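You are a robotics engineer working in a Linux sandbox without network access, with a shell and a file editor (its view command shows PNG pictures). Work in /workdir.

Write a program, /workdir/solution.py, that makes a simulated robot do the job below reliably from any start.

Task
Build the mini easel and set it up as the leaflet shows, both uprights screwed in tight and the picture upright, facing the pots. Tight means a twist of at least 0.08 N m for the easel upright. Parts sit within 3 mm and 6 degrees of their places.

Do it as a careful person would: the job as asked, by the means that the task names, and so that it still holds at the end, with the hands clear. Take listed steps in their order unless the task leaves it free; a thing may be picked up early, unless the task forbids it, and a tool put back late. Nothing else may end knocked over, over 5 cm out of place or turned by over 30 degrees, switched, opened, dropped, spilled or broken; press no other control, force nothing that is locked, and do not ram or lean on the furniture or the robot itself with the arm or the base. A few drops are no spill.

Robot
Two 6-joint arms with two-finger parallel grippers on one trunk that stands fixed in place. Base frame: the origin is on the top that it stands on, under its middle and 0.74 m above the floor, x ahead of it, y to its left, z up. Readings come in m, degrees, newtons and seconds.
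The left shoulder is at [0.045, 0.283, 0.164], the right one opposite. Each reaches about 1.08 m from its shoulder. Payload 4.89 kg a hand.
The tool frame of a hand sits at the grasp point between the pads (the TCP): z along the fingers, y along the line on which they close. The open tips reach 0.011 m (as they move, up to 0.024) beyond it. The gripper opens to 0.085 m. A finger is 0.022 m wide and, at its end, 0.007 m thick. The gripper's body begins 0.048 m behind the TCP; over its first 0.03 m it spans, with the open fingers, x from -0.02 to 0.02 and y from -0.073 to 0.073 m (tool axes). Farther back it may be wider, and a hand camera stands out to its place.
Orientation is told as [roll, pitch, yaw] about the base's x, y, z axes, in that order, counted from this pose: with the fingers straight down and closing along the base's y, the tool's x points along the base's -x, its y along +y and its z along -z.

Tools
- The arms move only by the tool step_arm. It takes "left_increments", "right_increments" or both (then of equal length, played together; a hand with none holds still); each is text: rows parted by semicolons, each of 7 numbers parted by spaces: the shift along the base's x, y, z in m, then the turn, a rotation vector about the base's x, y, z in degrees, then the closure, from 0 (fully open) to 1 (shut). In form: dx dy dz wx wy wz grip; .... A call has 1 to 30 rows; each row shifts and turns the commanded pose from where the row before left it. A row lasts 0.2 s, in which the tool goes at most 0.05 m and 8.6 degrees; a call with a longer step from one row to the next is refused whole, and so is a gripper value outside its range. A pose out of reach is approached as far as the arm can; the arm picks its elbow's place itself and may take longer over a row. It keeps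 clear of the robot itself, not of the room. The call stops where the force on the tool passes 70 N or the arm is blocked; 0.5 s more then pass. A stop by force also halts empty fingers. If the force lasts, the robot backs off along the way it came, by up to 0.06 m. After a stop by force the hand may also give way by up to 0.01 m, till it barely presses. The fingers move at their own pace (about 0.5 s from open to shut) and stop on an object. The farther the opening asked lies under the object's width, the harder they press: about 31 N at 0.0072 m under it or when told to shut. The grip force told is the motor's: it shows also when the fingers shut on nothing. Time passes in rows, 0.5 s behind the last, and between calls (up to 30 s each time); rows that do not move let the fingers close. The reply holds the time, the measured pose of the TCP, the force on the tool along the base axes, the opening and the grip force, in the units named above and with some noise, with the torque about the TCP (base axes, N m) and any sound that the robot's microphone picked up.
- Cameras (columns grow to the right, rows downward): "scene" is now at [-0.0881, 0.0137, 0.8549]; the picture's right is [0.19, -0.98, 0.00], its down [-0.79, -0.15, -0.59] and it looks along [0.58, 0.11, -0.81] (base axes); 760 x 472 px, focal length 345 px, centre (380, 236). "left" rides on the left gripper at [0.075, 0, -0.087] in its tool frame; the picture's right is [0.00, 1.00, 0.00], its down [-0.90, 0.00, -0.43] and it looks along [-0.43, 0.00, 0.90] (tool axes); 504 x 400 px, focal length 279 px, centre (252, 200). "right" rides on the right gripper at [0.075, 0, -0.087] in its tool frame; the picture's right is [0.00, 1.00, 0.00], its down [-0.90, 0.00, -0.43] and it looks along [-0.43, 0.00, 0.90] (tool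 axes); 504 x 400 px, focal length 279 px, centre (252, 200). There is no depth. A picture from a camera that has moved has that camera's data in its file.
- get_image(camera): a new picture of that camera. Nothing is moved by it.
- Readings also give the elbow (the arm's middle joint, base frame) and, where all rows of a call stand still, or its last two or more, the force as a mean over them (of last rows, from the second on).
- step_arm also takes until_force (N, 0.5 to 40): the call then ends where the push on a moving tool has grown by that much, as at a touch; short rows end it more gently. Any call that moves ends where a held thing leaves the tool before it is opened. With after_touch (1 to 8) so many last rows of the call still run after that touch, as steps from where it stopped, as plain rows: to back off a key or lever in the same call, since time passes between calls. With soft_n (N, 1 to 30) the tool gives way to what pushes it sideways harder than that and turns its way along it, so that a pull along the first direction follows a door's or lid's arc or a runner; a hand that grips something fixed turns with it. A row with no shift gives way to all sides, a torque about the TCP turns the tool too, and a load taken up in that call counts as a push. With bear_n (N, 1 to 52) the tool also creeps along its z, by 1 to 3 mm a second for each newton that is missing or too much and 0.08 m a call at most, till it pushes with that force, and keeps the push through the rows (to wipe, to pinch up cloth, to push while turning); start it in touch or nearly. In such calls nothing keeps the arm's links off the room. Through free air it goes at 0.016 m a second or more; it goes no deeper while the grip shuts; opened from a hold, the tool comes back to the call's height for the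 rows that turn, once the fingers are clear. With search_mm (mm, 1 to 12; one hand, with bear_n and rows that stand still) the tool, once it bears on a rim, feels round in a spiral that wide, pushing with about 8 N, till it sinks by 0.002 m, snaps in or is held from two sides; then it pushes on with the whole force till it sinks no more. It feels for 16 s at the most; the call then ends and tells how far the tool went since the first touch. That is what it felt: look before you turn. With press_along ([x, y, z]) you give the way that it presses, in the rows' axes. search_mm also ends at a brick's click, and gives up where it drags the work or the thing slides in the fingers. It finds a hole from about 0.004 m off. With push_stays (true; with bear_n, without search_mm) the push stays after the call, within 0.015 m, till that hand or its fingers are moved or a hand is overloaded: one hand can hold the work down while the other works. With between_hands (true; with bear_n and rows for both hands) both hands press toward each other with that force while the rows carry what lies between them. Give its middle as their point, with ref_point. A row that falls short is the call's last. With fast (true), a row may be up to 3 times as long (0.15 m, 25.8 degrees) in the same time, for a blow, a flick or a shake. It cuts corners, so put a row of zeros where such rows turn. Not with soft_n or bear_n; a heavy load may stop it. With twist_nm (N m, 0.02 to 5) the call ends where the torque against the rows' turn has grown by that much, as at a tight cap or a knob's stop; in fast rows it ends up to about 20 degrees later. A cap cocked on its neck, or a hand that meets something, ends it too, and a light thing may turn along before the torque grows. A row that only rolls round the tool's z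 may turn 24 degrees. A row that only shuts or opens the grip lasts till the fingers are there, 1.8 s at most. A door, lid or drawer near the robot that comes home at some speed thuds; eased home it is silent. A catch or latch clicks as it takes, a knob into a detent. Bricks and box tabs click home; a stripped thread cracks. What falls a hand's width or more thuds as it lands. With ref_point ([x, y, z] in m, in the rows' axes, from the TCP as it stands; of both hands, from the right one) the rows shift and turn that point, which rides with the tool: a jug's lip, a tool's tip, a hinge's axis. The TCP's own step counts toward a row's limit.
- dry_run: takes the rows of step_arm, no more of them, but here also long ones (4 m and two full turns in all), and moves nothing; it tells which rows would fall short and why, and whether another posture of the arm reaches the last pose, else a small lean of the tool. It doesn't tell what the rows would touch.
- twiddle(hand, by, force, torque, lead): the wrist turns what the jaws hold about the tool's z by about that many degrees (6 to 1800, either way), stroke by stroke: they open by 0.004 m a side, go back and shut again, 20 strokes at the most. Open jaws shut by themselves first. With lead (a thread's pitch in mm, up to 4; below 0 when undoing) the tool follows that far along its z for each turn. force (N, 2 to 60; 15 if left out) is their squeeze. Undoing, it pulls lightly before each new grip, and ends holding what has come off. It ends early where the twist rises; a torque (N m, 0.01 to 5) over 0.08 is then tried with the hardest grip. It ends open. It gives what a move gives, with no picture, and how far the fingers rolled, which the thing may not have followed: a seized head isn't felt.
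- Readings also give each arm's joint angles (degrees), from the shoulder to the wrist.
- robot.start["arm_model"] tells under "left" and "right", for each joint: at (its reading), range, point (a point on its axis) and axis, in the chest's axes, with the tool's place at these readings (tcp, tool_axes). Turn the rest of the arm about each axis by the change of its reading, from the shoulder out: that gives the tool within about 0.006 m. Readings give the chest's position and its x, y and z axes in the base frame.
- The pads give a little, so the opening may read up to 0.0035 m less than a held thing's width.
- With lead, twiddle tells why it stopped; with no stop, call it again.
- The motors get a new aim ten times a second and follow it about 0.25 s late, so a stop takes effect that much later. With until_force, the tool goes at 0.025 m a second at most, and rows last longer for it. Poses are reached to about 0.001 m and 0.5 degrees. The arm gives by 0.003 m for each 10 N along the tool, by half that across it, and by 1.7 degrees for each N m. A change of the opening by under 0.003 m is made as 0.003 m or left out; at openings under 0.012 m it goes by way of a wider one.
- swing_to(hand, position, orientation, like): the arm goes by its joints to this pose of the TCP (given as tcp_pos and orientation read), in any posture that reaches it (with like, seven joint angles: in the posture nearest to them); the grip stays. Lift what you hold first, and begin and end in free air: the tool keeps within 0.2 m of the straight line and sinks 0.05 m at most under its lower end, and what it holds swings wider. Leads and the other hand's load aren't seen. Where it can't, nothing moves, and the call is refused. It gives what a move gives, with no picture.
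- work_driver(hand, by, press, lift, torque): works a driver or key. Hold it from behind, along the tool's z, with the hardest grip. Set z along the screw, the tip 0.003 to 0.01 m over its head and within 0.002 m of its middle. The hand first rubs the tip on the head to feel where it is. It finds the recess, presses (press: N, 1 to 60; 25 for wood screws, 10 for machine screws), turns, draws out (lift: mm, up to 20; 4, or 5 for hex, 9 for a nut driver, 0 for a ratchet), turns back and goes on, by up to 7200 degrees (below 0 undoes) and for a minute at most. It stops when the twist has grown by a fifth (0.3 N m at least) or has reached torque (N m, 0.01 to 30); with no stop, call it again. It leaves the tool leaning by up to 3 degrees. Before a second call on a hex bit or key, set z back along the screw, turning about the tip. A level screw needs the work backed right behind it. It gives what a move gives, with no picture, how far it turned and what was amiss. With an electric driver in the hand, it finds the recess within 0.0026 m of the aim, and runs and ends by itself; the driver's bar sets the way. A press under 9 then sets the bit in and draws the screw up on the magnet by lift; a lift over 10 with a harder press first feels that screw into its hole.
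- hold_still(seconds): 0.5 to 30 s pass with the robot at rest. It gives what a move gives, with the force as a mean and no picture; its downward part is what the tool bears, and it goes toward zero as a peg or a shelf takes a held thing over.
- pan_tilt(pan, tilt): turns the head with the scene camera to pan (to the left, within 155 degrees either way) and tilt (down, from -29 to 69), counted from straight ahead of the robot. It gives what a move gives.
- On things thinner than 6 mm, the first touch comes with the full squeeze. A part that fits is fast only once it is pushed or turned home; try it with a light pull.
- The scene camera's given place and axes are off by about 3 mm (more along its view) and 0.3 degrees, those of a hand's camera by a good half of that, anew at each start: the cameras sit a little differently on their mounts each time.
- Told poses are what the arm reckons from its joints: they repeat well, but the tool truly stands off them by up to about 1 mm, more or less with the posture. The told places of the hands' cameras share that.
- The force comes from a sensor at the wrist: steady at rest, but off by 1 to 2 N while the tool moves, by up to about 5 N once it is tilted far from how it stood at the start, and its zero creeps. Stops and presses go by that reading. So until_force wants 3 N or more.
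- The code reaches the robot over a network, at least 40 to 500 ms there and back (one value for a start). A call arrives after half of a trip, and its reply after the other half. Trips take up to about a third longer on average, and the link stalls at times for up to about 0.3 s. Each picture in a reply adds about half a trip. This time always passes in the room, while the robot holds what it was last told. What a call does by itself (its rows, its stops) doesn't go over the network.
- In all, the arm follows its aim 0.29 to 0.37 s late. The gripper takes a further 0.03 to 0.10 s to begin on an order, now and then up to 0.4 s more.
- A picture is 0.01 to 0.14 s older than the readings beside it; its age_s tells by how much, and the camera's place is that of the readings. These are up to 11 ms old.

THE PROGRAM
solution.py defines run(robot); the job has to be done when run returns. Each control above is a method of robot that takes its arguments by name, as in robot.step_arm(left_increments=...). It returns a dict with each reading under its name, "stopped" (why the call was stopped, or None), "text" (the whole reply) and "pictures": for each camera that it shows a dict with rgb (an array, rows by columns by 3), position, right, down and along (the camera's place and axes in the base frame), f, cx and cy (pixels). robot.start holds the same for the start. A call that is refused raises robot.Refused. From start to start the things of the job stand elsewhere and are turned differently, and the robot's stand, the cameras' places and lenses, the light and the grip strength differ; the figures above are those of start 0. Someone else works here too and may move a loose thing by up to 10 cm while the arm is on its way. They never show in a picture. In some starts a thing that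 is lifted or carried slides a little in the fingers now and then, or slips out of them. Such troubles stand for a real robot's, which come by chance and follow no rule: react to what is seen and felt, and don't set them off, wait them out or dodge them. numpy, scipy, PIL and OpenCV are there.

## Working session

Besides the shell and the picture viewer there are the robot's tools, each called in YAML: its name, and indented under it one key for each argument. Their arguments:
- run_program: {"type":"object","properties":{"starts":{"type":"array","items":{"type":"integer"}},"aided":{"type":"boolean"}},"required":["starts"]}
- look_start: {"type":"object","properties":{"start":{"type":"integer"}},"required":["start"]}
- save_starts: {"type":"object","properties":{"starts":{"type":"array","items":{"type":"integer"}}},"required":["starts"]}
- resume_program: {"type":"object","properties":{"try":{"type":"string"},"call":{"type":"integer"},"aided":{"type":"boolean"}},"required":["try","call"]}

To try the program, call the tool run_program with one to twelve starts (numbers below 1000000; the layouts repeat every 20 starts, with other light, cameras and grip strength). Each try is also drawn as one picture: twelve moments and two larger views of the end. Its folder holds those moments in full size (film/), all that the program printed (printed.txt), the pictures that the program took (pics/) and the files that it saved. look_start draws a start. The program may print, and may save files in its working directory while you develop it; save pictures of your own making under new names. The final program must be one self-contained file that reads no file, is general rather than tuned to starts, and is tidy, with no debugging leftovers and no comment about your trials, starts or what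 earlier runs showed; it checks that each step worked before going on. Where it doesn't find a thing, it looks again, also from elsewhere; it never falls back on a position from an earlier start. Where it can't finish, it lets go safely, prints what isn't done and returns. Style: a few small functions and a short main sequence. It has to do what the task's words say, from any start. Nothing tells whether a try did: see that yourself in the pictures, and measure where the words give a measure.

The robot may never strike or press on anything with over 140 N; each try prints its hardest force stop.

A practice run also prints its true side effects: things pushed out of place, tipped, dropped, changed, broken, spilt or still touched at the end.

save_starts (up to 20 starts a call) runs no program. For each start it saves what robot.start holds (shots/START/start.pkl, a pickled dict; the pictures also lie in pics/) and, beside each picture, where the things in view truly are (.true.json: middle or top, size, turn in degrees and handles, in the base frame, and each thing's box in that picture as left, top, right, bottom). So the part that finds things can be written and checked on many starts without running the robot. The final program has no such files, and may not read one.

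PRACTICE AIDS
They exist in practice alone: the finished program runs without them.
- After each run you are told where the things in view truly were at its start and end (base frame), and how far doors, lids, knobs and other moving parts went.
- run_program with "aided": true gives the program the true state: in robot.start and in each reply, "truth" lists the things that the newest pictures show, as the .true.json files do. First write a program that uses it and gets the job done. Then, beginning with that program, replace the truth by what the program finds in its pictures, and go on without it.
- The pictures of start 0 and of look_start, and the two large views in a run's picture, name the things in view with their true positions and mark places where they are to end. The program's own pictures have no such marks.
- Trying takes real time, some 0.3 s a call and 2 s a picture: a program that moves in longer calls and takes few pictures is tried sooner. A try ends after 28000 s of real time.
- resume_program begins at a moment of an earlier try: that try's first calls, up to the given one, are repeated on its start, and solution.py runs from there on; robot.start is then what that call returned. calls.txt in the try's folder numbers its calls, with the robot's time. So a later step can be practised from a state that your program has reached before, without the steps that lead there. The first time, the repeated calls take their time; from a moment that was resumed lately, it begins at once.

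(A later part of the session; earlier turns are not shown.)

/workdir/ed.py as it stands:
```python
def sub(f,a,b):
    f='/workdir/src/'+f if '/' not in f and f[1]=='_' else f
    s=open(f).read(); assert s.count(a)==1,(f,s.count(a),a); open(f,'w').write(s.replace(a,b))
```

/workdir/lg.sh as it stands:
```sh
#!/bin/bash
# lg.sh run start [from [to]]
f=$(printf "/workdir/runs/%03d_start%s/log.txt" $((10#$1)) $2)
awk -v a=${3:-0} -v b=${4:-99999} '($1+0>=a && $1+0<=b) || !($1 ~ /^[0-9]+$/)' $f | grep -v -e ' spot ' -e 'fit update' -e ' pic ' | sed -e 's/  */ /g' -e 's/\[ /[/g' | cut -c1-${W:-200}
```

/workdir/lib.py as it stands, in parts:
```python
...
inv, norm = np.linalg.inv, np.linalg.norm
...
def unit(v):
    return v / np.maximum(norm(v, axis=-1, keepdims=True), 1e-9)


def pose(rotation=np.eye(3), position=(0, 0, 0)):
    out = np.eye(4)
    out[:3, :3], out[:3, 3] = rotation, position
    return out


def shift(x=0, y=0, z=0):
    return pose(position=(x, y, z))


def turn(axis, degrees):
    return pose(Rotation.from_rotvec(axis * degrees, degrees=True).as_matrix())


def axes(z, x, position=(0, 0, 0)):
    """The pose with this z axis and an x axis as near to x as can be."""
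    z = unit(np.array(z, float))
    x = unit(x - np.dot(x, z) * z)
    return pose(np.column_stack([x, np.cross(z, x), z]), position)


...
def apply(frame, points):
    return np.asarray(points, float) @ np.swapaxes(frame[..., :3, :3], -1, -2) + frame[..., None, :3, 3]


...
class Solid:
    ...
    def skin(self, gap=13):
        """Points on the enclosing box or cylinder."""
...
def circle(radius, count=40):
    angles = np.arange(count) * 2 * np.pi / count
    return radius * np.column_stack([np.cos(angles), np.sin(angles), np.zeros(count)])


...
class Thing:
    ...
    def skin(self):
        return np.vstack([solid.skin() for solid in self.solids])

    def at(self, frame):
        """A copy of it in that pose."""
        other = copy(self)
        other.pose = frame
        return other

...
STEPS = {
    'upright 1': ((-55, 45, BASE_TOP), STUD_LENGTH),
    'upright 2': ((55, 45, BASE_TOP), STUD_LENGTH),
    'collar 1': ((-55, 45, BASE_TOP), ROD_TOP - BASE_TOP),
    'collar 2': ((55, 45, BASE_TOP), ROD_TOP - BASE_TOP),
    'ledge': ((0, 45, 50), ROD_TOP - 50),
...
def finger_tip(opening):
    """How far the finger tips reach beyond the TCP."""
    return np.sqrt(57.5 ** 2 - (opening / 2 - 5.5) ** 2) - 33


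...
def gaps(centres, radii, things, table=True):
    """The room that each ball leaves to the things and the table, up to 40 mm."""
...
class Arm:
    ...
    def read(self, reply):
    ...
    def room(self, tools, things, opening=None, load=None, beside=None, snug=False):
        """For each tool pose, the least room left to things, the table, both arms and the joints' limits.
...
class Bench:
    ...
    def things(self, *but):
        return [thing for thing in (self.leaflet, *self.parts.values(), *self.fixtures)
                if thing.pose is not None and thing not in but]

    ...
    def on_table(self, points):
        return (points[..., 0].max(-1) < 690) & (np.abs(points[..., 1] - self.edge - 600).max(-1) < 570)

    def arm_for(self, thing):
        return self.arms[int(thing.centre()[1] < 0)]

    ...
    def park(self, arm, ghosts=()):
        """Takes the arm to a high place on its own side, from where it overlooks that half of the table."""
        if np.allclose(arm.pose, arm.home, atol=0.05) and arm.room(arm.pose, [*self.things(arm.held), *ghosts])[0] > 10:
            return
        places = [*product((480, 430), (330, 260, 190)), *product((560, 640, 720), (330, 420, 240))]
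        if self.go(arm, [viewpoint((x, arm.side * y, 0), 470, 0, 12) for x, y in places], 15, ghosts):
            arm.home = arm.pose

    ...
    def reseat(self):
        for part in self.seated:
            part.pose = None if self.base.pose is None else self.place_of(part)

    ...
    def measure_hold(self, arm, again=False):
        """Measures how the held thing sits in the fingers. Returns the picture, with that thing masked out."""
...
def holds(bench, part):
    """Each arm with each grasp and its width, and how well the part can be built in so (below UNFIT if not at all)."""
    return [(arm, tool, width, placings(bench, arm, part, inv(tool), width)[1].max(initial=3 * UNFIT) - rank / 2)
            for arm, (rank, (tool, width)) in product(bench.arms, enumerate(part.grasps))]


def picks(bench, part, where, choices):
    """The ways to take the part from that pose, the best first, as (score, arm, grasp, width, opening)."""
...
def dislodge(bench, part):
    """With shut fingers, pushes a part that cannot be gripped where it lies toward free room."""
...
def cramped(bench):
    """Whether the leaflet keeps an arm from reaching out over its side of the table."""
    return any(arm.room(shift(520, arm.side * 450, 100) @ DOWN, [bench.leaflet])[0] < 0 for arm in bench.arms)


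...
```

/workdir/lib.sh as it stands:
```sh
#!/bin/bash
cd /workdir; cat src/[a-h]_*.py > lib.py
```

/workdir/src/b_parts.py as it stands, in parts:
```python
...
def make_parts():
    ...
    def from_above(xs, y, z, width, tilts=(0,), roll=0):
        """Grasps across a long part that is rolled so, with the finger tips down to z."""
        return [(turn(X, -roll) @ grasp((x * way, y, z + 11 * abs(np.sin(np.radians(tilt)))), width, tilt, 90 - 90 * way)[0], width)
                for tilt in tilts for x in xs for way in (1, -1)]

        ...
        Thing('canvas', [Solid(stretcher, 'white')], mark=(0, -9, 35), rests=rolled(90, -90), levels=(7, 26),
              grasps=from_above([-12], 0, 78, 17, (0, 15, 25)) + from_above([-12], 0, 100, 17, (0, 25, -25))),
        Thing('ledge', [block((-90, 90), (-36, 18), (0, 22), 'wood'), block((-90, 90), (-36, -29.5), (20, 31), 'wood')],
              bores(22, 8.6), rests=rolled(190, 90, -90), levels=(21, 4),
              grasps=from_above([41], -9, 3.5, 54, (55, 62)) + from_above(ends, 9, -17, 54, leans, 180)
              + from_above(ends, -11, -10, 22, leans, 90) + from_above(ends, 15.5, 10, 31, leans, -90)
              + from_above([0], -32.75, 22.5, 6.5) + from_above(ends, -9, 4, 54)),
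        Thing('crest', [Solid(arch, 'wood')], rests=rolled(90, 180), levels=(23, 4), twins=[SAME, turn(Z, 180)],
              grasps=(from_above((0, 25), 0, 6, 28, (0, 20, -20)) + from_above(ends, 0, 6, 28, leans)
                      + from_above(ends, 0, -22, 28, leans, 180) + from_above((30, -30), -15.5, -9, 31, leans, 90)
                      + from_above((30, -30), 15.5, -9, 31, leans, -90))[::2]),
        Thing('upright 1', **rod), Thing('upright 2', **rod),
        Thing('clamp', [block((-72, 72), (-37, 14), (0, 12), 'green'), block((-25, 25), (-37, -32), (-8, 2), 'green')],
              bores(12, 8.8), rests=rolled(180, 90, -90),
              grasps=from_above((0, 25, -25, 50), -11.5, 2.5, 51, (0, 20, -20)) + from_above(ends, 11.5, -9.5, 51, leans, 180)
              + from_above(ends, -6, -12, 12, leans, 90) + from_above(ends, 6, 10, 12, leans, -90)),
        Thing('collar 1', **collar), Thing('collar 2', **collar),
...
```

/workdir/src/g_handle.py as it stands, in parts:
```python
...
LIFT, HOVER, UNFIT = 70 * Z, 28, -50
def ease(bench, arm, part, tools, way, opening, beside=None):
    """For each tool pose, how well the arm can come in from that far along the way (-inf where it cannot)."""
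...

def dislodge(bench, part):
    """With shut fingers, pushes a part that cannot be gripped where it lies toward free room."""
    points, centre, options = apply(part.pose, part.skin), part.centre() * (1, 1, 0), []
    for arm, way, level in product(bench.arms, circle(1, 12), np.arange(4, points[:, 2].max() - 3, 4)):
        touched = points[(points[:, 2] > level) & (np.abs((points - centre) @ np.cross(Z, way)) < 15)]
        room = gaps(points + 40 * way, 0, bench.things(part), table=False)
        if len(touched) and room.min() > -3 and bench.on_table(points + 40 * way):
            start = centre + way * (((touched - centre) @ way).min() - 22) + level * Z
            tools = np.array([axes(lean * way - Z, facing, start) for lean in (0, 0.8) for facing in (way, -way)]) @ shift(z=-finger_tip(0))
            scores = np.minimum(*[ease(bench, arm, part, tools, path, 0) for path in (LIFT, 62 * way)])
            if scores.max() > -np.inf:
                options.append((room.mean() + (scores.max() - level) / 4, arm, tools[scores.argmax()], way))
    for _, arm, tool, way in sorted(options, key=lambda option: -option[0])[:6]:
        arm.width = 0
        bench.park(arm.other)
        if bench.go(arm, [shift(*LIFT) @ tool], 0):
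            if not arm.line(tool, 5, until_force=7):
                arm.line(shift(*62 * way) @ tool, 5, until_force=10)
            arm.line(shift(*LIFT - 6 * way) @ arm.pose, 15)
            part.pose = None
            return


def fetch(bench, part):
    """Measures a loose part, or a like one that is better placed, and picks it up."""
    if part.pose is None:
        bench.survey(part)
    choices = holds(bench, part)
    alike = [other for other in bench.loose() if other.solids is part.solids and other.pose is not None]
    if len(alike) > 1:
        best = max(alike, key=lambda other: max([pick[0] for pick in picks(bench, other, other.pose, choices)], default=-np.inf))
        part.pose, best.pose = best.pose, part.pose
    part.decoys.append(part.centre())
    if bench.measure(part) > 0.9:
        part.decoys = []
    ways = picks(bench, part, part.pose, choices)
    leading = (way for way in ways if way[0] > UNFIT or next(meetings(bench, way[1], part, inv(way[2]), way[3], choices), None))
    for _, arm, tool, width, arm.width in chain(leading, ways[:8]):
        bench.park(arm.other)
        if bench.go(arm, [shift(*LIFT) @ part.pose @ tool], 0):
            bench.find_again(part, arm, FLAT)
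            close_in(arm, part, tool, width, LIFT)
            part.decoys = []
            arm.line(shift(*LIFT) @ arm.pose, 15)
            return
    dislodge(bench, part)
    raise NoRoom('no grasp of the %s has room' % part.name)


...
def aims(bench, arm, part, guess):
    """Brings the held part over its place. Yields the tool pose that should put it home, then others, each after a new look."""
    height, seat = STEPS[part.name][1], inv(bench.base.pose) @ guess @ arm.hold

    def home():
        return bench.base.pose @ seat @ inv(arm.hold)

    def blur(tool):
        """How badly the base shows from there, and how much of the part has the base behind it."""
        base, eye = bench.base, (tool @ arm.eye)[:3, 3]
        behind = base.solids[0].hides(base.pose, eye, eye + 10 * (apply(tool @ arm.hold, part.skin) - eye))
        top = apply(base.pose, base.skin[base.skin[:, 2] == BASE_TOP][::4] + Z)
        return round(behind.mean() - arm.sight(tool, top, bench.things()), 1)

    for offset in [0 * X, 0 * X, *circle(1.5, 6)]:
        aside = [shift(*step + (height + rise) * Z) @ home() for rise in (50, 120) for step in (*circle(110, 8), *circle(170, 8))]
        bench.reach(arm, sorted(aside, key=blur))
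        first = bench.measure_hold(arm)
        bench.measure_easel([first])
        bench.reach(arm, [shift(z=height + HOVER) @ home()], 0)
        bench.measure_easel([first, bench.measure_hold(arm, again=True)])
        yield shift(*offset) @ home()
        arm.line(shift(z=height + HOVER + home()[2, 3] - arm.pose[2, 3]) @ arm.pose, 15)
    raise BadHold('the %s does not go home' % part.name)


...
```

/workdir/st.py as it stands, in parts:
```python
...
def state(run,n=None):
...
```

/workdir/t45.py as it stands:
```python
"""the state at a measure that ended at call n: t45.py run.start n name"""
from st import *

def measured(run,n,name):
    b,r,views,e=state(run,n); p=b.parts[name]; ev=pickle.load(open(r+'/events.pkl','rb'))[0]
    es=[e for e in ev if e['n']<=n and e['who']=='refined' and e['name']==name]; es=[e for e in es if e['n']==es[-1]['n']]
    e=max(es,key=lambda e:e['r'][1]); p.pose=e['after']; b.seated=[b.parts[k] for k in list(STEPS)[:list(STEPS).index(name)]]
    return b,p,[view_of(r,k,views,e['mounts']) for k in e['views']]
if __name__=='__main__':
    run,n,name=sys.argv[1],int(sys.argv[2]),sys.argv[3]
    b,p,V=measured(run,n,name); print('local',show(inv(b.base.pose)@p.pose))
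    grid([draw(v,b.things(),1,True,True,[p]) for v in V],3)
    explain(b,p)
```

View /workdir/view/a.png

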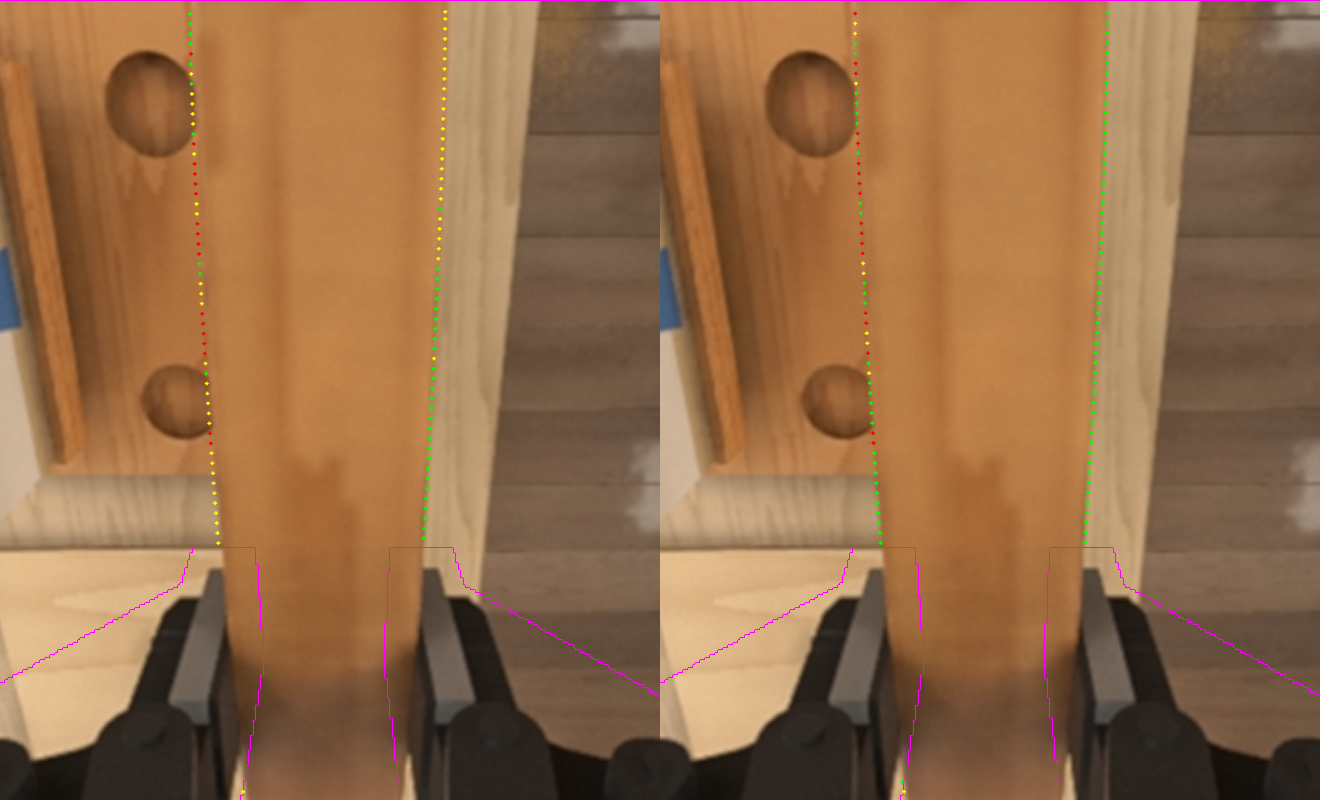

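```bash
cd /workdir; cat t46.py; python3 t46.py 028 029 | cut -c1-170; cat t42.py
```

```text
"""lowerings that stopped early, and lateral shifts while lowering"""
import glob,re,sys,collections
S=collections.defaultdict(list)
for f in sorted(sum([glob.glob('runs/%s*/log.txt'%a) for a in sys.argv[1:]],[])):
    L=open(f).read().split('\n'); name=None; i=0
    for i,l in enumerate(L):
        m=re.search(r'fit measure_hold (\w+)',l)
        if m: name=m.group(1)
        if 'settle<build_in' in l and 'until' not in l and 'lower' in L[i+1]:
            vec=lambda l:[[float(x) for x in g.split()] for g in re.findall(r'\[([-\d. ]+)\]',l)]
            j=i+1
            while 'lower' in L[j+1]: j+=1
            a,b=vec(l),vec(L[j]); ok='aims' not in L[j+1]
            S[name].append((f[5:-8],ok,((a[0][0]-b[0][0])**2+(a[0][1]-b[0][1])**2)**.5))
for k,v in S.items(): print(k,len(v),'failed',[x[0][1:3]+'.'+x[0][9:] for x in v if not x[1]],'shift',' '.join('%.1f'%x for x in sorted(x[2] for x in v)[len(v)//2::max(1,len(v)//8)]))
collar 49 failed ['28.203', '28.203', '28.203'] shift 0.5 0.6 0.7 0.8 1.4
ledge 23 failed [] shift 0.6 0.7 0.7 0.9 0.9 1.2
canvas 23 failed [] shift 0.6 0.7 0.9 0.9 1.0 1.2
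clamp 22 failed [] shift 0.6 0.7 0.8 0.9 0.9 1.1
crest 30 failed ['29.217', '29.217', '29.217', '29.217', '29.217', '29.217', '29.217', '29.217'] shift 0.5 0.6 0.8 1.1 1.3
beaker 24 failed ['29.214'] shift 0.8 0.9 0.9 1.2
tub 22 failed [] shift 0.8 0.9 1.0 1.0 1.2 1.3
"""the hold measurements of logged runs that moved the part much"""
from st import *
P=make_parts()
for r in sorted(glob.glob('runs/02[0378]*')):
    ev,views=pickle.load(open(r+'/events.pkl','rb')); G={}
    for e in ev:
        if e['who']=='measure_hold': G.setdefault(e['n'],[]).append(e)
    for n,es in G.items():
        again=es[0]['reach']==2; p=P[es[0]['name']]; c0=apply(es[0]['before'],p.corners)
        C=[(e['r'][0],e['r'][1],norm(apply(e['after'],p.corners)-c0,axis=1).max()) for e in es if e['reach']==2]
        k=max(range(len(C)),key=lambda i:C[i][0]-C[i][2]/600); k2=max(range(len(C)),key=lambda i:C[i][0]-C[i][2]/150)
        if C[k][2]>5 or (again and C[0][0]<0.85): print(r[5:],n,p.name,'again' if again else '','first %.2f/%.2f/%.0f'%C[0],'| best %.2f/%.2f/%.0f'%C[k],'| new %.2f/%.2f/%.0f'%C[k2] if k2!=k else '')
```

```bash
cd /workdir; python3 - <<'E'
from ed import sub
sub('b_parts.py', "grasps=(from_above((0, 25), 0, 6, 28, (0, 20, -20)) + from_above(ends, 0, 6, 28, leans)", "grasps=(from_above((0, -25), 0, 6, 28, (0, 20, -20)) + from_above(ends[::-1], 0, 6, 28, leans)")
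sub('g_handle.py', "    for offset in [0 * X, 0 * X, *circle(1.5, 6)]:", "    for attempt, offset in enumerate([0 * X, 0 * X, *circle(1.5, 6)]):")
sub('g_handle.py', "first = bench.measure_hold(arm)\n", "first = bench.measure_hold(arm, again=attempt > 0)\n")
E
./lib.sh; W=200 ./lg.sh 029 213 228 330 | grep -v "refine\|measure_easel\|look\|measure_hold\|park" | cut -c1-165 | head -40; python3 t45.py 29.213 251 clamp | head -1
```

```text
228 779.2 step l <genexpr><fetch 18 [517.2 505.9 100.5] [-5.7 -3.9 -77. ] F [0.7 0.3 -0.3] op 69.2 
229 779.2 fit find_again clamp ['229_left'] 0.96 1.44 (526.1 507.9 6.3) y-77.2 l6.9 moved [0.1 0.4 -0.1 0. 0. 0. ] err 
229 779.2 fit find_again clamp ['229_left'] 0.96 1.45 (526.1 507.9 6.2) y-77.2 l6.9 moved [0. -0. -0.1 0. 0. -0. ] err 
230 780.9 step l line<close_in<fetch 3 [516.2 507.8 79.1] [-5.8 -3.9 -77.5] F [0. 0. 0.3] op 69.2 
231 784.3 step l close_in<fetch<build 9 {'until_force': 7} [517.4 507.5 30.9] [-5.8 -3.9 -76.9] F [0.2 0.4 0.1] op 69.2 
232 786.1 step l fingers<take<close_in<fetch 1 [517.5 507.3 31.2] [-5.8 -3.6 -76.9] F [0. -0.2 0.2] op 50.8 
233 788.2 step l line<fetch<build 7 [517.2 507.1 100.6] [-5.8 -3.5 -76.9] F [-0.2 0.5 -0.6] op 50.8 
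234 792.5 step l <genexpr><aims 17 [315.5 30.7 330.7] [-0.1 0. -98.3] F [0.9 -0.4 -0.8] op 50.8 
236 794.8 step l <genexpr><aims 7 [469.5 30.4 314.8] [-0.2 0.1 -98.3] F [-0.1 0.3 -0.5] op 0.0 heard: thud | STOP stopped in row 6 (left hand): the held thing left t
236 794.8 TROUBLE the clamp slipped out of the fingers
248 857.8 step r <genexpr><dislodge<fetch 13 [361.9 -49.4 121.3] [-0.2 -0.2 59.8] F [-0.8 0. 0.3] op 0.0 
249 861.8 step r line<dislodge<fetch 16 {'until_force': 7} [362.6 -49.7 53.2] [0.3 0.2 60.2] F [-1.1 -0.2 0.9] op 0.0 
250 865.5 step r line<dislodge<fetch 15 {'until_force': 10} [393.6 3.5 51.6] [-0.1 0. 59.7] F [-1.7 0.1 0.5] op 0.0 
251 867.7 step r line<dislodge<fetch 7 [390.3 -2. 122. ] [-0.1 -0.1 59.6] F [-1.5 -0.4 -0.2] op 0.0 
251 867.7 TROUBLE no grasp of the clamp has room
262 925.1 step l <genexpr><dislodge<fetch 30 [379.1 -13.5 259.6] [0. 37. -112.9] F [0.8 0.6 -0.4] op 0.0 
263 927.4 step l <genexpr><dislodge<fetch 8 [378.6 -17.2 124.6] [0. 38.8 -119.8] F [0.7 0.4 0.6] op 0.0 
264 931.4 step l line<dislodge<fetch 16 {'until_force': 7} [377.8 -17.4 54.9] [0. 38.7 -119.8] F [0.8 0.3 0.6] op 0.0 
265 935.1 step l line<dislodge<fetch 15 {'until_force': 10} [409.3 37.8 54.4] [0. 38.7 -120.3] F [0.1 0.5 -0.3] op 0.0 
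266 937.3 step l line<dislodge<fetch 7 [405.6 32.5 124.6] [0. 38.7 -120.3] F [0.2 0.4 -0.1] op 0.0 
266 937.3 TROUBLE no grasp of the clamp has room
276 962.8 TROUBLE no grasp of the clamp has room
286 1005.4 TROUBLE no grasp of the clamp has room
296 1050.0 TROUBLE no grasp of the clamp has room
306 1095.8 TROUBLE no grasp of the clamp has room
316 1142.6 TROUBLE no grasp of the clamp has room
326 1184.6 TROUBLE no grasp of the clamp has room
local (6.4 -31.2 28.5) yaw -0.5 lean 10.3
```

View /workdir/view/a.png

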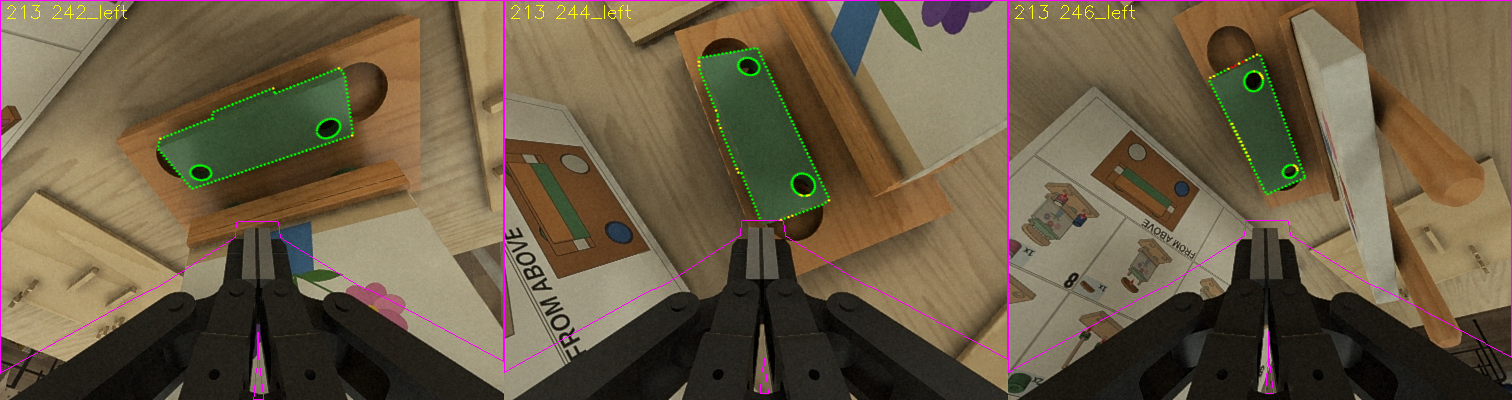

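```bash
cd /workdir; python3 t45.py 29.213 276 clamp | head -40
```

```text
local (-57.5 -5.7 29.0) yaw 13.7 lean 9.4
clamp (456.1 93.0 28.4) yaw -84.2 lean 9.5
left tilt 0 | pick upright 1 -90 canvas -36
left tilt 0 | pick upright 1 -90 canvas -36
left tilt 0 | pick upright 1 -92 canvas -42
left tilt 0 | pick upright 1 -38 canvas -31
left tilt 0 | pick upright 1 -38 canvas -31
left tilt 0 | pick upright 1 -92 canvas -42
left tilt 0 | pick canvas -46 upright 1 -41
left tilt 0 | pick canvas -16 ledge 1
left tilt 20 | pick canvas -54 upright 2 -51
left tilt 20 | pick ledge -33 canvas -27
left tilt 20 | pick upright 2 -107 canvas -53
left tilt 20 | pick ledge -30 canvas -13
left tilt 20 | pick canvas -54 upright 1 -44
left tilt 20 | pick ledge -36 canvas -32
left tilt 20 | pick upright 2 -166 canvas -51
left tilt 20 | pick canvas -7 base 11
left tilt 20 | pick ledge -33 canvas -27
left tilt 20 | pick canvas -54 upright 2 -51
left tilt 20 | pick ledge -36 canvas -32
left tilt 20 | pick canvas -54 upright 1 -44
left tilt 20 | pick ledge -30 canvas -10
left tilt 20 | pick upright 2 -107 canvas -53
left tilt 20 | pick canvas -50 upright 1 -40
left tilt 20 | pick upright 1 -90 canvas -53
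left tilt 180 | pick none -886 leaflet -886
left tilt 180 | pick none -889 leaflet -889
left tilt 180 | pick none -889 leaflet -889
left tilt 180 | pick none -886 leaflet -886
left tilt 150 | pick none -775 leaflet -775
left tilt 150 | pick none -831 leaflet -831
left tilt 150 | pick none -774 leaflet -774
left tilt 150 | pick none -863 leaflet -863
left tilt 150 | pick none -863 leaflet -863
left tilt 150 | pick none -774 leaflet -774
left tilt 150 | pick none -831 leaflet -831
left tilt 150 | pick none -775 leaflet -775
left tilt 90 | pick none -183 leaflet -183
left tilt 90 | pick none -182 leaflet -182
```

View /workdir/view/a.png

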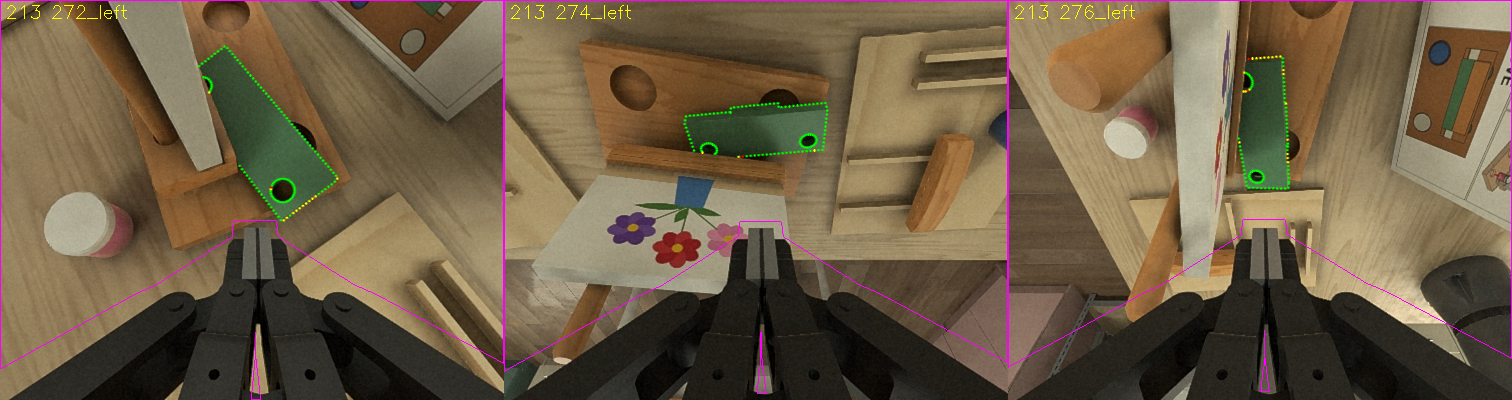

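```bash
cd /workdir; grep -l "canvas slipped" runs/*/log.txt runs/*/printed.txt 2>/dev/null | head; cat > t51.py <<'E'
"""benchmark: parts dropped on and around the base. t51.py N part... (grasp / pushes needed / stuck)"""
from st import *
import lib,time,collections
STATES=['29.213','29.212','29.216','28.207','28.203','29.220']
def stage(run,name):
    b,r,views,e=state(run,6); order=list(STEPS)
    b.seated=[b.parts[k] for k in order[:order.index(name)]]; b.reseat()
    if cramped(b): b.leaflet.pose=shift(max(b.leaflet.pose[0,3],200))@turn(Z,90)
    return b
def ground(b,P):
    h=np.zeros(P.shape[:-1])
    for t in [b.base]+[f for f in b.fixtures if f.name=='board']:
        s=t.solids[0]; L=np.abs(apply(inv(t.pose@s.frame),P)); top=apply(t.pose,s.corners)[:,2].max()
        h=np.maximum(h,top*((L[...,0]<s.half[0])&(L[...,1]<s.half[1])))
    return h
def fine(p):
    if not hasattr(p,'dense'):
        P=np.vstack([s.skin(7) for s in p.solids]); ok=np.any([(P@s.planes[:,:3].T+s.planes[:,3]).max(1)<0.5 for s in p.solids],axis=0); p.dense=np.vstack([P[ok],p.corners])
    return p.dense
def drop(b,p,T):
    """settles it by small tilts"""
    def rest(T): P=apply(T,fine(p)); T=shift(z=(ground(b,P)-P[:,2]).max())@T; return apply(T,[p.middle])[0,2],T
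    h,T=rest(T)
    for step in [8]*6+[4]*3+[2]*3+[1]*3:
        c=apply(T,[p.middle])[0]
        h,T=min([(h,T)]+[rest(shift(*c)@turn(a,step)@shift(*-c)@T) for a in circle(1,16)],key=lambda q:q[0]-1e-6*(q[1] is T))
    return T
def cases(name,N):
    rng=np.random.default_rng(1); k=0
    while k<N:
        run=STATES[k%len(STATES)]; b=B[run]; p=b.parts[name]
        R=p.rests[rng.integers(len(p.rests))]; T=b.base.pose@shift(rng.uniform(-170,170),rng.uniform(-120,130))@turn(Z,rng.uniform(0,360))@shift(*-apply(R,[p.middle])[0])@R
        T=drop(b,p,T); P=apply(T,fine(p))
        if gaps(P,0,b.things(p),table=False).min()<-1.5 or gaps(P,0,[b.base],table=False).min()>35: continue
        k+=1; yield run,b,p,T
def rescue(b,p,T,ch):
    for n in range(5):
        p.pose=T
        if picks(b,p,T,ch): return n
        pushes=[]
        class Stop(Exception): pass
        def go(arm,goals,m):
            arm.pose=goals[0]
            def line(goal,*a,**k): pushes.append(goal); arm.pose=goal
            arm.line=line; return True
        b.go=go; b.park=lambda *a:0; dislodge(b,p)
        for a in b.arms: a.pose=a.home
        if not pushes: return 'stuck%d'%n
        way=pushes[1][:3,3]-pushes[0][:3,3]; way[2]=0
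        for d in range(int(norm(way)-22)//10):
            U=drop(b,p,shift(*unit(way)*10)@T)
            if gaps(apply(U,fine(p)),0,b.things(p,b.base),table=False).min()<-3: break
            T=U
    return 'loop'
if __name__=='__main__':
    N=int(sys.argv[1])
    for name in sys.argv[2:]:
        name=name.replace('_',' '); B={r:stage(r,name) for r in STATES}; CH={}; C=collections.Counter(); t0=time.time()
        for k,(run,b,p,T) in enumerate(cases(name,N)):
            if run not in CH: CH[run]=holds(b,p)
            res=rescue(b,p,T,CH[run]); C[res]+=1
            if isinstance(res,str): L=inv(b.base.pose)@T; print('  ',k,run,res,'centre',apply(L,[p.middle])[0].round(),'x',L[:3,0].round(1),'z',L[:3,2].round(1),flush=True)
        print(name,dict(C),'%.0f s'%(time.time()-t0),flush=True)
E
(python3 t51.py 30 clamp upright_2 collar_2 tub > /tmp/a.txt &  python3 t51.py 30 crest ledge beaker > /tmp/b.txt; wait); cat /tmp/a.txt /tmp/b.txt
```

```text
runs/027_start52/log.txt
runs/027_start52/printed.txtTraceback (most recent call last):
Traceback (most recent call last):
  File "/workdir/t51.py", line 58, in <module>
    name=name.replace('_',' '); B={r:stage(r,name) for r in STATES}; CH={}; C=collections.Counter(); t0=time.time()
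                                     ~~~~~^^^^^^^^
  File "/workdir/t51.py", line 6, in stage
    b,r,views,e=state(run,6); order=list(STEPS)
                ~~~~~^^^^^^^
  File "/workdir/st.py", line 9, in state
    b.leaflet.pose=P['leaflet']; b.edge=P['bar'][1,3]; b.fixtures=make_room(b.edge)
                   ~^^^^^^^^^^^
KeyError: 'leaflet'
  File "/workdir/t51.py", line 58, in <module>
    name=name.replace('_',' '); B={r:stage(r,name) for r in STATES}; CH={}; C=collections.Counter(); t0=time.time()
                                     ~~~~~^^^^^^^^
  File "/workdir/t51.py", line 6, in stage
    b,r,views,e=state(run,6); order=list(STEPS)
                ~~~~~^^^^^^^
  File "/workdir/st.py", line 9, in state
    b.leaflet.pose=P['leaflet']; b.edge=P['bar'][1,3]; b.fixtures=make_room(b.edge)
                   ~^^^^^^^^^^^
KeyError: 'leaflet'
```

```bash
cd /workdir; sed -i 's/state(run,6); order/state(run,32); order/' t51.py; cat runs/027_start52/printed.txt | head; (python3 t51.py 30 clamp upright_2 collar_2 tub > /tmp/a.txt &  python3 t51.py 30 crest ledge beaker > /tmp/b.txt; wait); cat /tmp/a.txt /tmp/b.txt
```

```text
install: the collar 1 slipped out of the fingers
install: the collar 2 slipped out of the fingers
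install: the canvas slipped out of the fingers
install: no grasp of the canvas has room
install: no grasp of the canvas has room
install: no grasp of the canvas has room
install: no grasp of the canvas has room
install: no grasp of the canvas has room
install: no grasp of the canvas has room
install: no grasp of the canvas has room
   4 28.203 loop centre [ -5. 125.   6.] x [ 1.  -0.2 -0. ] z [0.  0.2 1. ]
   7 29.212 stuck2 centre [-82.  90.  25.] x [-1.  -0.1  0. ] z [ 0.  -0.7 -0.7]
clamp {0: 27, 'loop': 1, 'stuck2': 1, 1: 1} 28 s
upright 2 {0: 30} 24 s
   13 29.212 stuck0 centre [62. 77. 38.] x [ 0.4  0.9 -0.2] z [0.  0.2 1. ]
   19 29.212 stuck0 centre [ -6. 104.  22.] x [-0.  0. -1.] z [-0.9  0.5  0. ]
collar 2 {0: 28, 'stuck0': 2} 47 s
   4 28.203 stuck2 centre [ -5. 125.  23.] x [ 1.  -0.2 -0. ] z [0. 0. 1.]
   7 29.212 stuck1 centre [-82.  90.  42.] x [-0.1 -0.1 -1. ] z [-1.  -0.   0.1]
tub {0: 25, 1: 3, 'stuck2': 1, 'stuck1': 1} 57 s
crest {1: 3, 0: 27} 18 s
ledge {0: 30} 8 s
   10 28.203 stuck0 centre [-82.  90.  41.] x [-0.   0.1 -1. ] z [-1.  -0.1  0. ]
beaker {0: 27, 1: 1, 'stuck0': 1, 2: 1} 47 s
```

```bash
cd /workdir; python3 - <<'E'
s=open('t51.py').read()
s=s.replace("shift(rng.uniform(-170,170),rng.uniform(-120,130))@turn(Z,rng.uniform(0,360))","(shift(rng.uniform(-170,170),rng.uniform(-120,130))@turn(Z,rng.uniform(0,360)) if k%2 else shift(rng.uniform(-110,110),rng.uniform(-70,10))@turn(Z,rng.choice([0,180])+rng.normal(0,25)))")
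s=s.replace("run=STATES[k%len(STATES)]","run=STATES[k//2%len(STATES)]")
open('t51.py','w').write(s)
E
cat > b51.sh <<'E'
(python3 t51.py $1 clamp upright_2 tub ledge > /tmp/a.txt &  python3 t51.py $1 crest collar_2 beaker > /tmp/b.txt; wait); cat /tmp/a.txt /tmp/b.txt
E
chmod +x b51.sh; ./b51.sh 60
```

```text
   40 29.216 stuck0 centre [ 33. -21.  33.] x [ 1.  -0.2  0. ] z [0.  0.2 1. ]
   50 29.212 stuck0 centre [ 11. -25.  52.] x [-1.   0.1  0. ] z [0.1 1.  0. ]
   58 29.220 loop centre [ 71. -10.  52.] x [-1.  -0.2  0. ] z [-0.2  1.   0. ]
clamp {0: 54, 1: 2, 3: 1, 'stuck0': 2, 'loop': 1} 62 s
   35 29.220 stuck0 centre [161.  36.   8.] x [-0.8  0.2 -0.6] z [-0.3 -1.   0. ]
upright 2 {0: 59, 'stuck0': 1} 48 s
   10 29.220 stuck0 centre [-17. -23.  49.] x [-1.  -0.1 -0. ] z [-0.  0. -1.]
   31 28.207 stuck0 centre [36. 95. 32.] x [-0.1 -0.8 -0.6] z [-0.1 -0.6  0.8]
   38 29.212 stuck0 centre [ 53. -18.  49.] x [ 0.1 -0.2 -1. ] z [1.  0.3 0. ]
   47 29.220 stuck0 centre [159.  -5.  23.] x [-0.1 -0.1 -1. ] z [ 0.5 -0.9  0. ]
   57 28.203 loop centre [106. 125.  22.] x [-0.1  0.1 -1. ] z [0.3 0.9 0. ]
tub {0: 54, 'stuck0': 4, 3: 1, 'loop': 1} 93 s
   22 29.220 stuck1 centre [ 58. -14.  38.] x [-1. -0. -0.] z [ 0.  -0.2 -1. ]
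ledge {0: 58, 1: 1, 'stuck1': 1} 19 s
   18 28.207 stuck1 centre [-41. -24.  42.] x [ 1.  -0.2  0. ] z [-0. -0.  1.]
   34 29.220 stuck3 centre [ 16. -57.  42.] x [-1.   0.1 -0. ] z [ 0.  0. -1.]
   40 29.216 stuck0 centre [ 33. -21.  40.] x [-1.  -0.3 -0. ] z [-0.3  1.   0. ]
   50 29.212 stuck0 centre [ 13. -20.  42.] x [1.  0.1 0. ] z [ 0. -0. -1.]
   56 28.203 stuck0 centre [ -1. -28.  40.] x [ 1.   0.3 -0. ] z [ 0.3 -1.   0. ]
   59 29.220 stuck0 centre [158.  53.  16.] x [ 0.5 -0.9 -0. ] z [-0. -0. -1.]
crest {0: 53, 'stuck1': 1, 2: 1, 'stuck3': 1, 'stuck0': 4} 65 s
collar 2 {0: 60} 66 s
   22 29.220 stuck0 centre [ 58. -14.  48.] x [-0.   0.1 -1. ] z [-1. -0.  0.]
   23 29.220 stuck0 centre [115.  62.  48.] x [-0.  0. -1.] z [-0.7  0.8  0. ]
   33 28.203 stuck1 centre [-36. 115.  27.] x [ 0.3  1.  -0. ] z [0. 0. 1.]
   48 29.213 stuck0 centre [ 33. -21.  48.] x [-0. -0. -1.] z [-1.  -0.3  0. ]
   51 29.212 stuck0 centre [-12. 101.  33.] x [-0.  -0.6 -0.8] z [-0.5  0.7 -0.5]
beaker {0: 55, 'stuck0': 4, 'stuck1': 1} 71 s
```

```bash
cd /workdir; python3 - <<'E'
s=open('src/g_handle.py').read()
a=s.index('def dislodge('); b=s.index('def fetch(')
s=s[:a]+'''def shoves(bench, part):
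    """Yields ways to push the part into more open room, the best first, as (arm, tool pose behind the part, push)."""
    points, centre, things = apply(part.pose, part.skin), part.centre(), bench.things(part)

    def openness(push):
        return gaps(centre + push + np.outer((60, 130), Z), 110, things, table=False).mean() - norm(push) / 10

    for push in sorted((*circle(35, 16), *circle(70, 16)), key=openness, reverse=True):
        swept, way = points + np.linspace(0.25, 1, 4)[:, None, None] * push, unit(push)
        if openness(push) < openness(0 * push) or not bench.on_table(points + push) or gaps(swept, 0, things, table=False).min() < -3:
            continue
        side, tools = np.cross(Z, way), []
        for level, gap in product(np.linspace(points[:, 2].min() + 5, points[:, 2].max() - 5, 3), (22, 14)):
            touched = points[(points[:, 2] > level) & (np.abs((points - centre) @ side) < 15)]
            tip = (centre + way * (((touched - centre) @ way).min(initial=0) - gap)) * (1, 1, 0) + level * Z
            tools += [axes(lean - Z, facing, tip) @ shift(z=-finger_tip(0))
                      for lean, facing in product((0 * X, *circle(0.7, 8)), (way, -way, side, -side))]
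        tools, push = np.array(tools), push + 18 * way
        for arm in (bench.arm_for(part), bench.arm_for(part).other):
            free = tools[ease(bench, arm, None, tools, LIFT, 0) > -np.inf]
            scores = ease(bench, arm, part, free, push, 0) - free[:, 2, 3] / 4
            if scores.max(initial=-np.inf) > -np.inf:
                yield arm, free[scores.argmax()], push


def dislodge(bench, part):
    """With shut fingers, pushes a part that cannot be gripped where it lies toward free room."""
    for arm, tool, push in islice(shoves(bench, part), 6):
        arm.width = 0
        bench.park(arm.other)
        if bench.go(arm, [shift(*LIFT) @ tool], 0):
            if not arm.line(tool, 5, until_force=7):
                arm.line(shift(*push) @ tool, 5, until_force=10)
            arm.line(shift(*LIFT - 6 * unit(push)) @ arm.pose, 15)
            part.pose = None
            return


'''+s[b:]
open('src/g_handle.py','w').write(s)
E
./lib.sh; sed -i 's/int(norm(way)-22)/int(norm(way)-12)/' t51.py; ./b51.sh 60
```

```text
   39 29.212 stuck2 centre [-138.   30.   25.] x [-0.  1. -0.] z [ 0.7  0.  -0.7]
   58 29.220 stuck2 centre [ 71. -10.  52.] x [-1.  -0.2  0. ] z [-0.2  1.   0. ]
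clamp {0: 54, 1: 3, 'stuck2': 2, 2: 1} 88 s
   35 29.220 stuck0 centre [161.  36.   8.] x [-0.8  0.2 -0.6] z [-0.3 -1.   0. ]
upright 2 {0: 59, 'stuck0': 1} 47 s
   27 29.212 stuck0 centre [ -2. 123.  23.] x [-0.2  1.   0. ] z [ 0.  0. -1.]
   47 29.220 stuck0 centre [159.  -5.  23.] x [-0.1 -0.1 -1. ] z [ 0.5 -0.9  0. ]
   57 28.203 stuck0 centre [106. 125.  22.] x [-0.1  0.1 -1. ] z [0.3 0.9 0. ]
tub {0: 54, 1: 3, 'stuck0': 3} 111 s
   3 29.212 stuck0 centre [163. 120.  27.] x [-0.2 -1.   0. ] z [ 1.  -0.2  0. ]
ledge {0: 58, 'stuck0': 1, 1: 1} 28 s
   34 29.220 stuck1 centre [ 16. -57.  42.] x [-1.   0.1 -0. ] z [ 0.  0. -1.]
   50 29.212 stuck0 centre [ 13. -20.  42.] x [1.  0.1 0. ] z [ 0. -0. -1.]
crest {0: 53, 1: 5, 'stuck1': 1, 'stuck0': 1} 107 s
collar 2 {0: 60} 64 s
   51 29.212 stuck0 centre [-12. 101.  33.] x [-0.  -0.6 -0.8] z [-0.5  0.7 -0.5]
beaker {0: 55, 2: 1, 1: 3, 'stuck0': 1} 129 s
```

```bash
cd /workdir; python3 - <<'E'
s=open('t51.py').read()
s=s.replace("def rescue(b,p,T,ch):\n","def rescue(b,p,T,ch):\n    b.trail=[]\n").replace("        p.pose=T\n        if picks","        p.pose=T; b.trail.append(T)\n        if picks")
s=s.replace("            if isinstance(res,str): L=","            if isinstance(res,str): pickle.dump((run,name,b.trail),open('/tmp/case_%s_%d.pkl'%(name.split()[0],k),'wb')); L=")
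s=s.replace("        for k,(run,b,p,T) in enumerate(cases(name,N)):\n","        for k,(run,b,p,T) in enumerate(cases(name,N)):\n            if ONLY and '%s%d'%(name.split()[0],k) not in ONLY: continue\n").replace("    N=int(sys.argv[1])\n","    N=int(sys.argv[1]); import os; ONLY=os.environ.get('ONLY','').split()\n")
open('t51.py','w').write(s)
open('t52.py','w').write('''"""top views of benchmark cases: t52.py clamp_39 ..."""
from t51 import *
def load(c):
    run,name,trail=pickle.load(open('/tmp/case_%s.pkl'%c,'rb')); b=stage(run,name); p=b.parts[name]; p.pose=trail[-1]; return b,p,trail
if __name__=='__main__':
  L=[]
  for c in sys.argv[1:]:
    b,p,trail=load(c); im=np.full((420,600,3),255,np.uint8); px=lambda P:(np.c_[300-P[:,1]*0.5,400-P[:,0]*0.5]).astype(np.int32)
    for t,col in [(t,(90,90,90)) for t in b.things(p)]+[(p.at(T),(0,0,255) if T is trail[-1] else (0,180,255)) for T in trail]:
        for s in t.solids: cv2.polylines(im,[cv2.convexHull(px(apply(t.pose,s.corners)))],True,col,1)
    cv2.putText(im,c,(5,18),0,0.6,(0,0,0),1); L.append(im)
  while len(L)%3: L.append(im*0)
  cv2.imwrite('view/a.png',np.vstack([np.hstack(L[i:i+3]) for i in range(0,len(L),3)]))
''')
E
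ONLY="clamp39 clamp58 upright35 tub27 tub47 tub57 ledge3 crest34 crest50 beaker51" ./b51.sh 60 >/dev/null; python3 t52.py clamp_39 clamp_58 upright_35 tub_27 tub_47 tub_57 ledge_3 crest_34 crest_50 beaker_51
```

```text
(no output)
```

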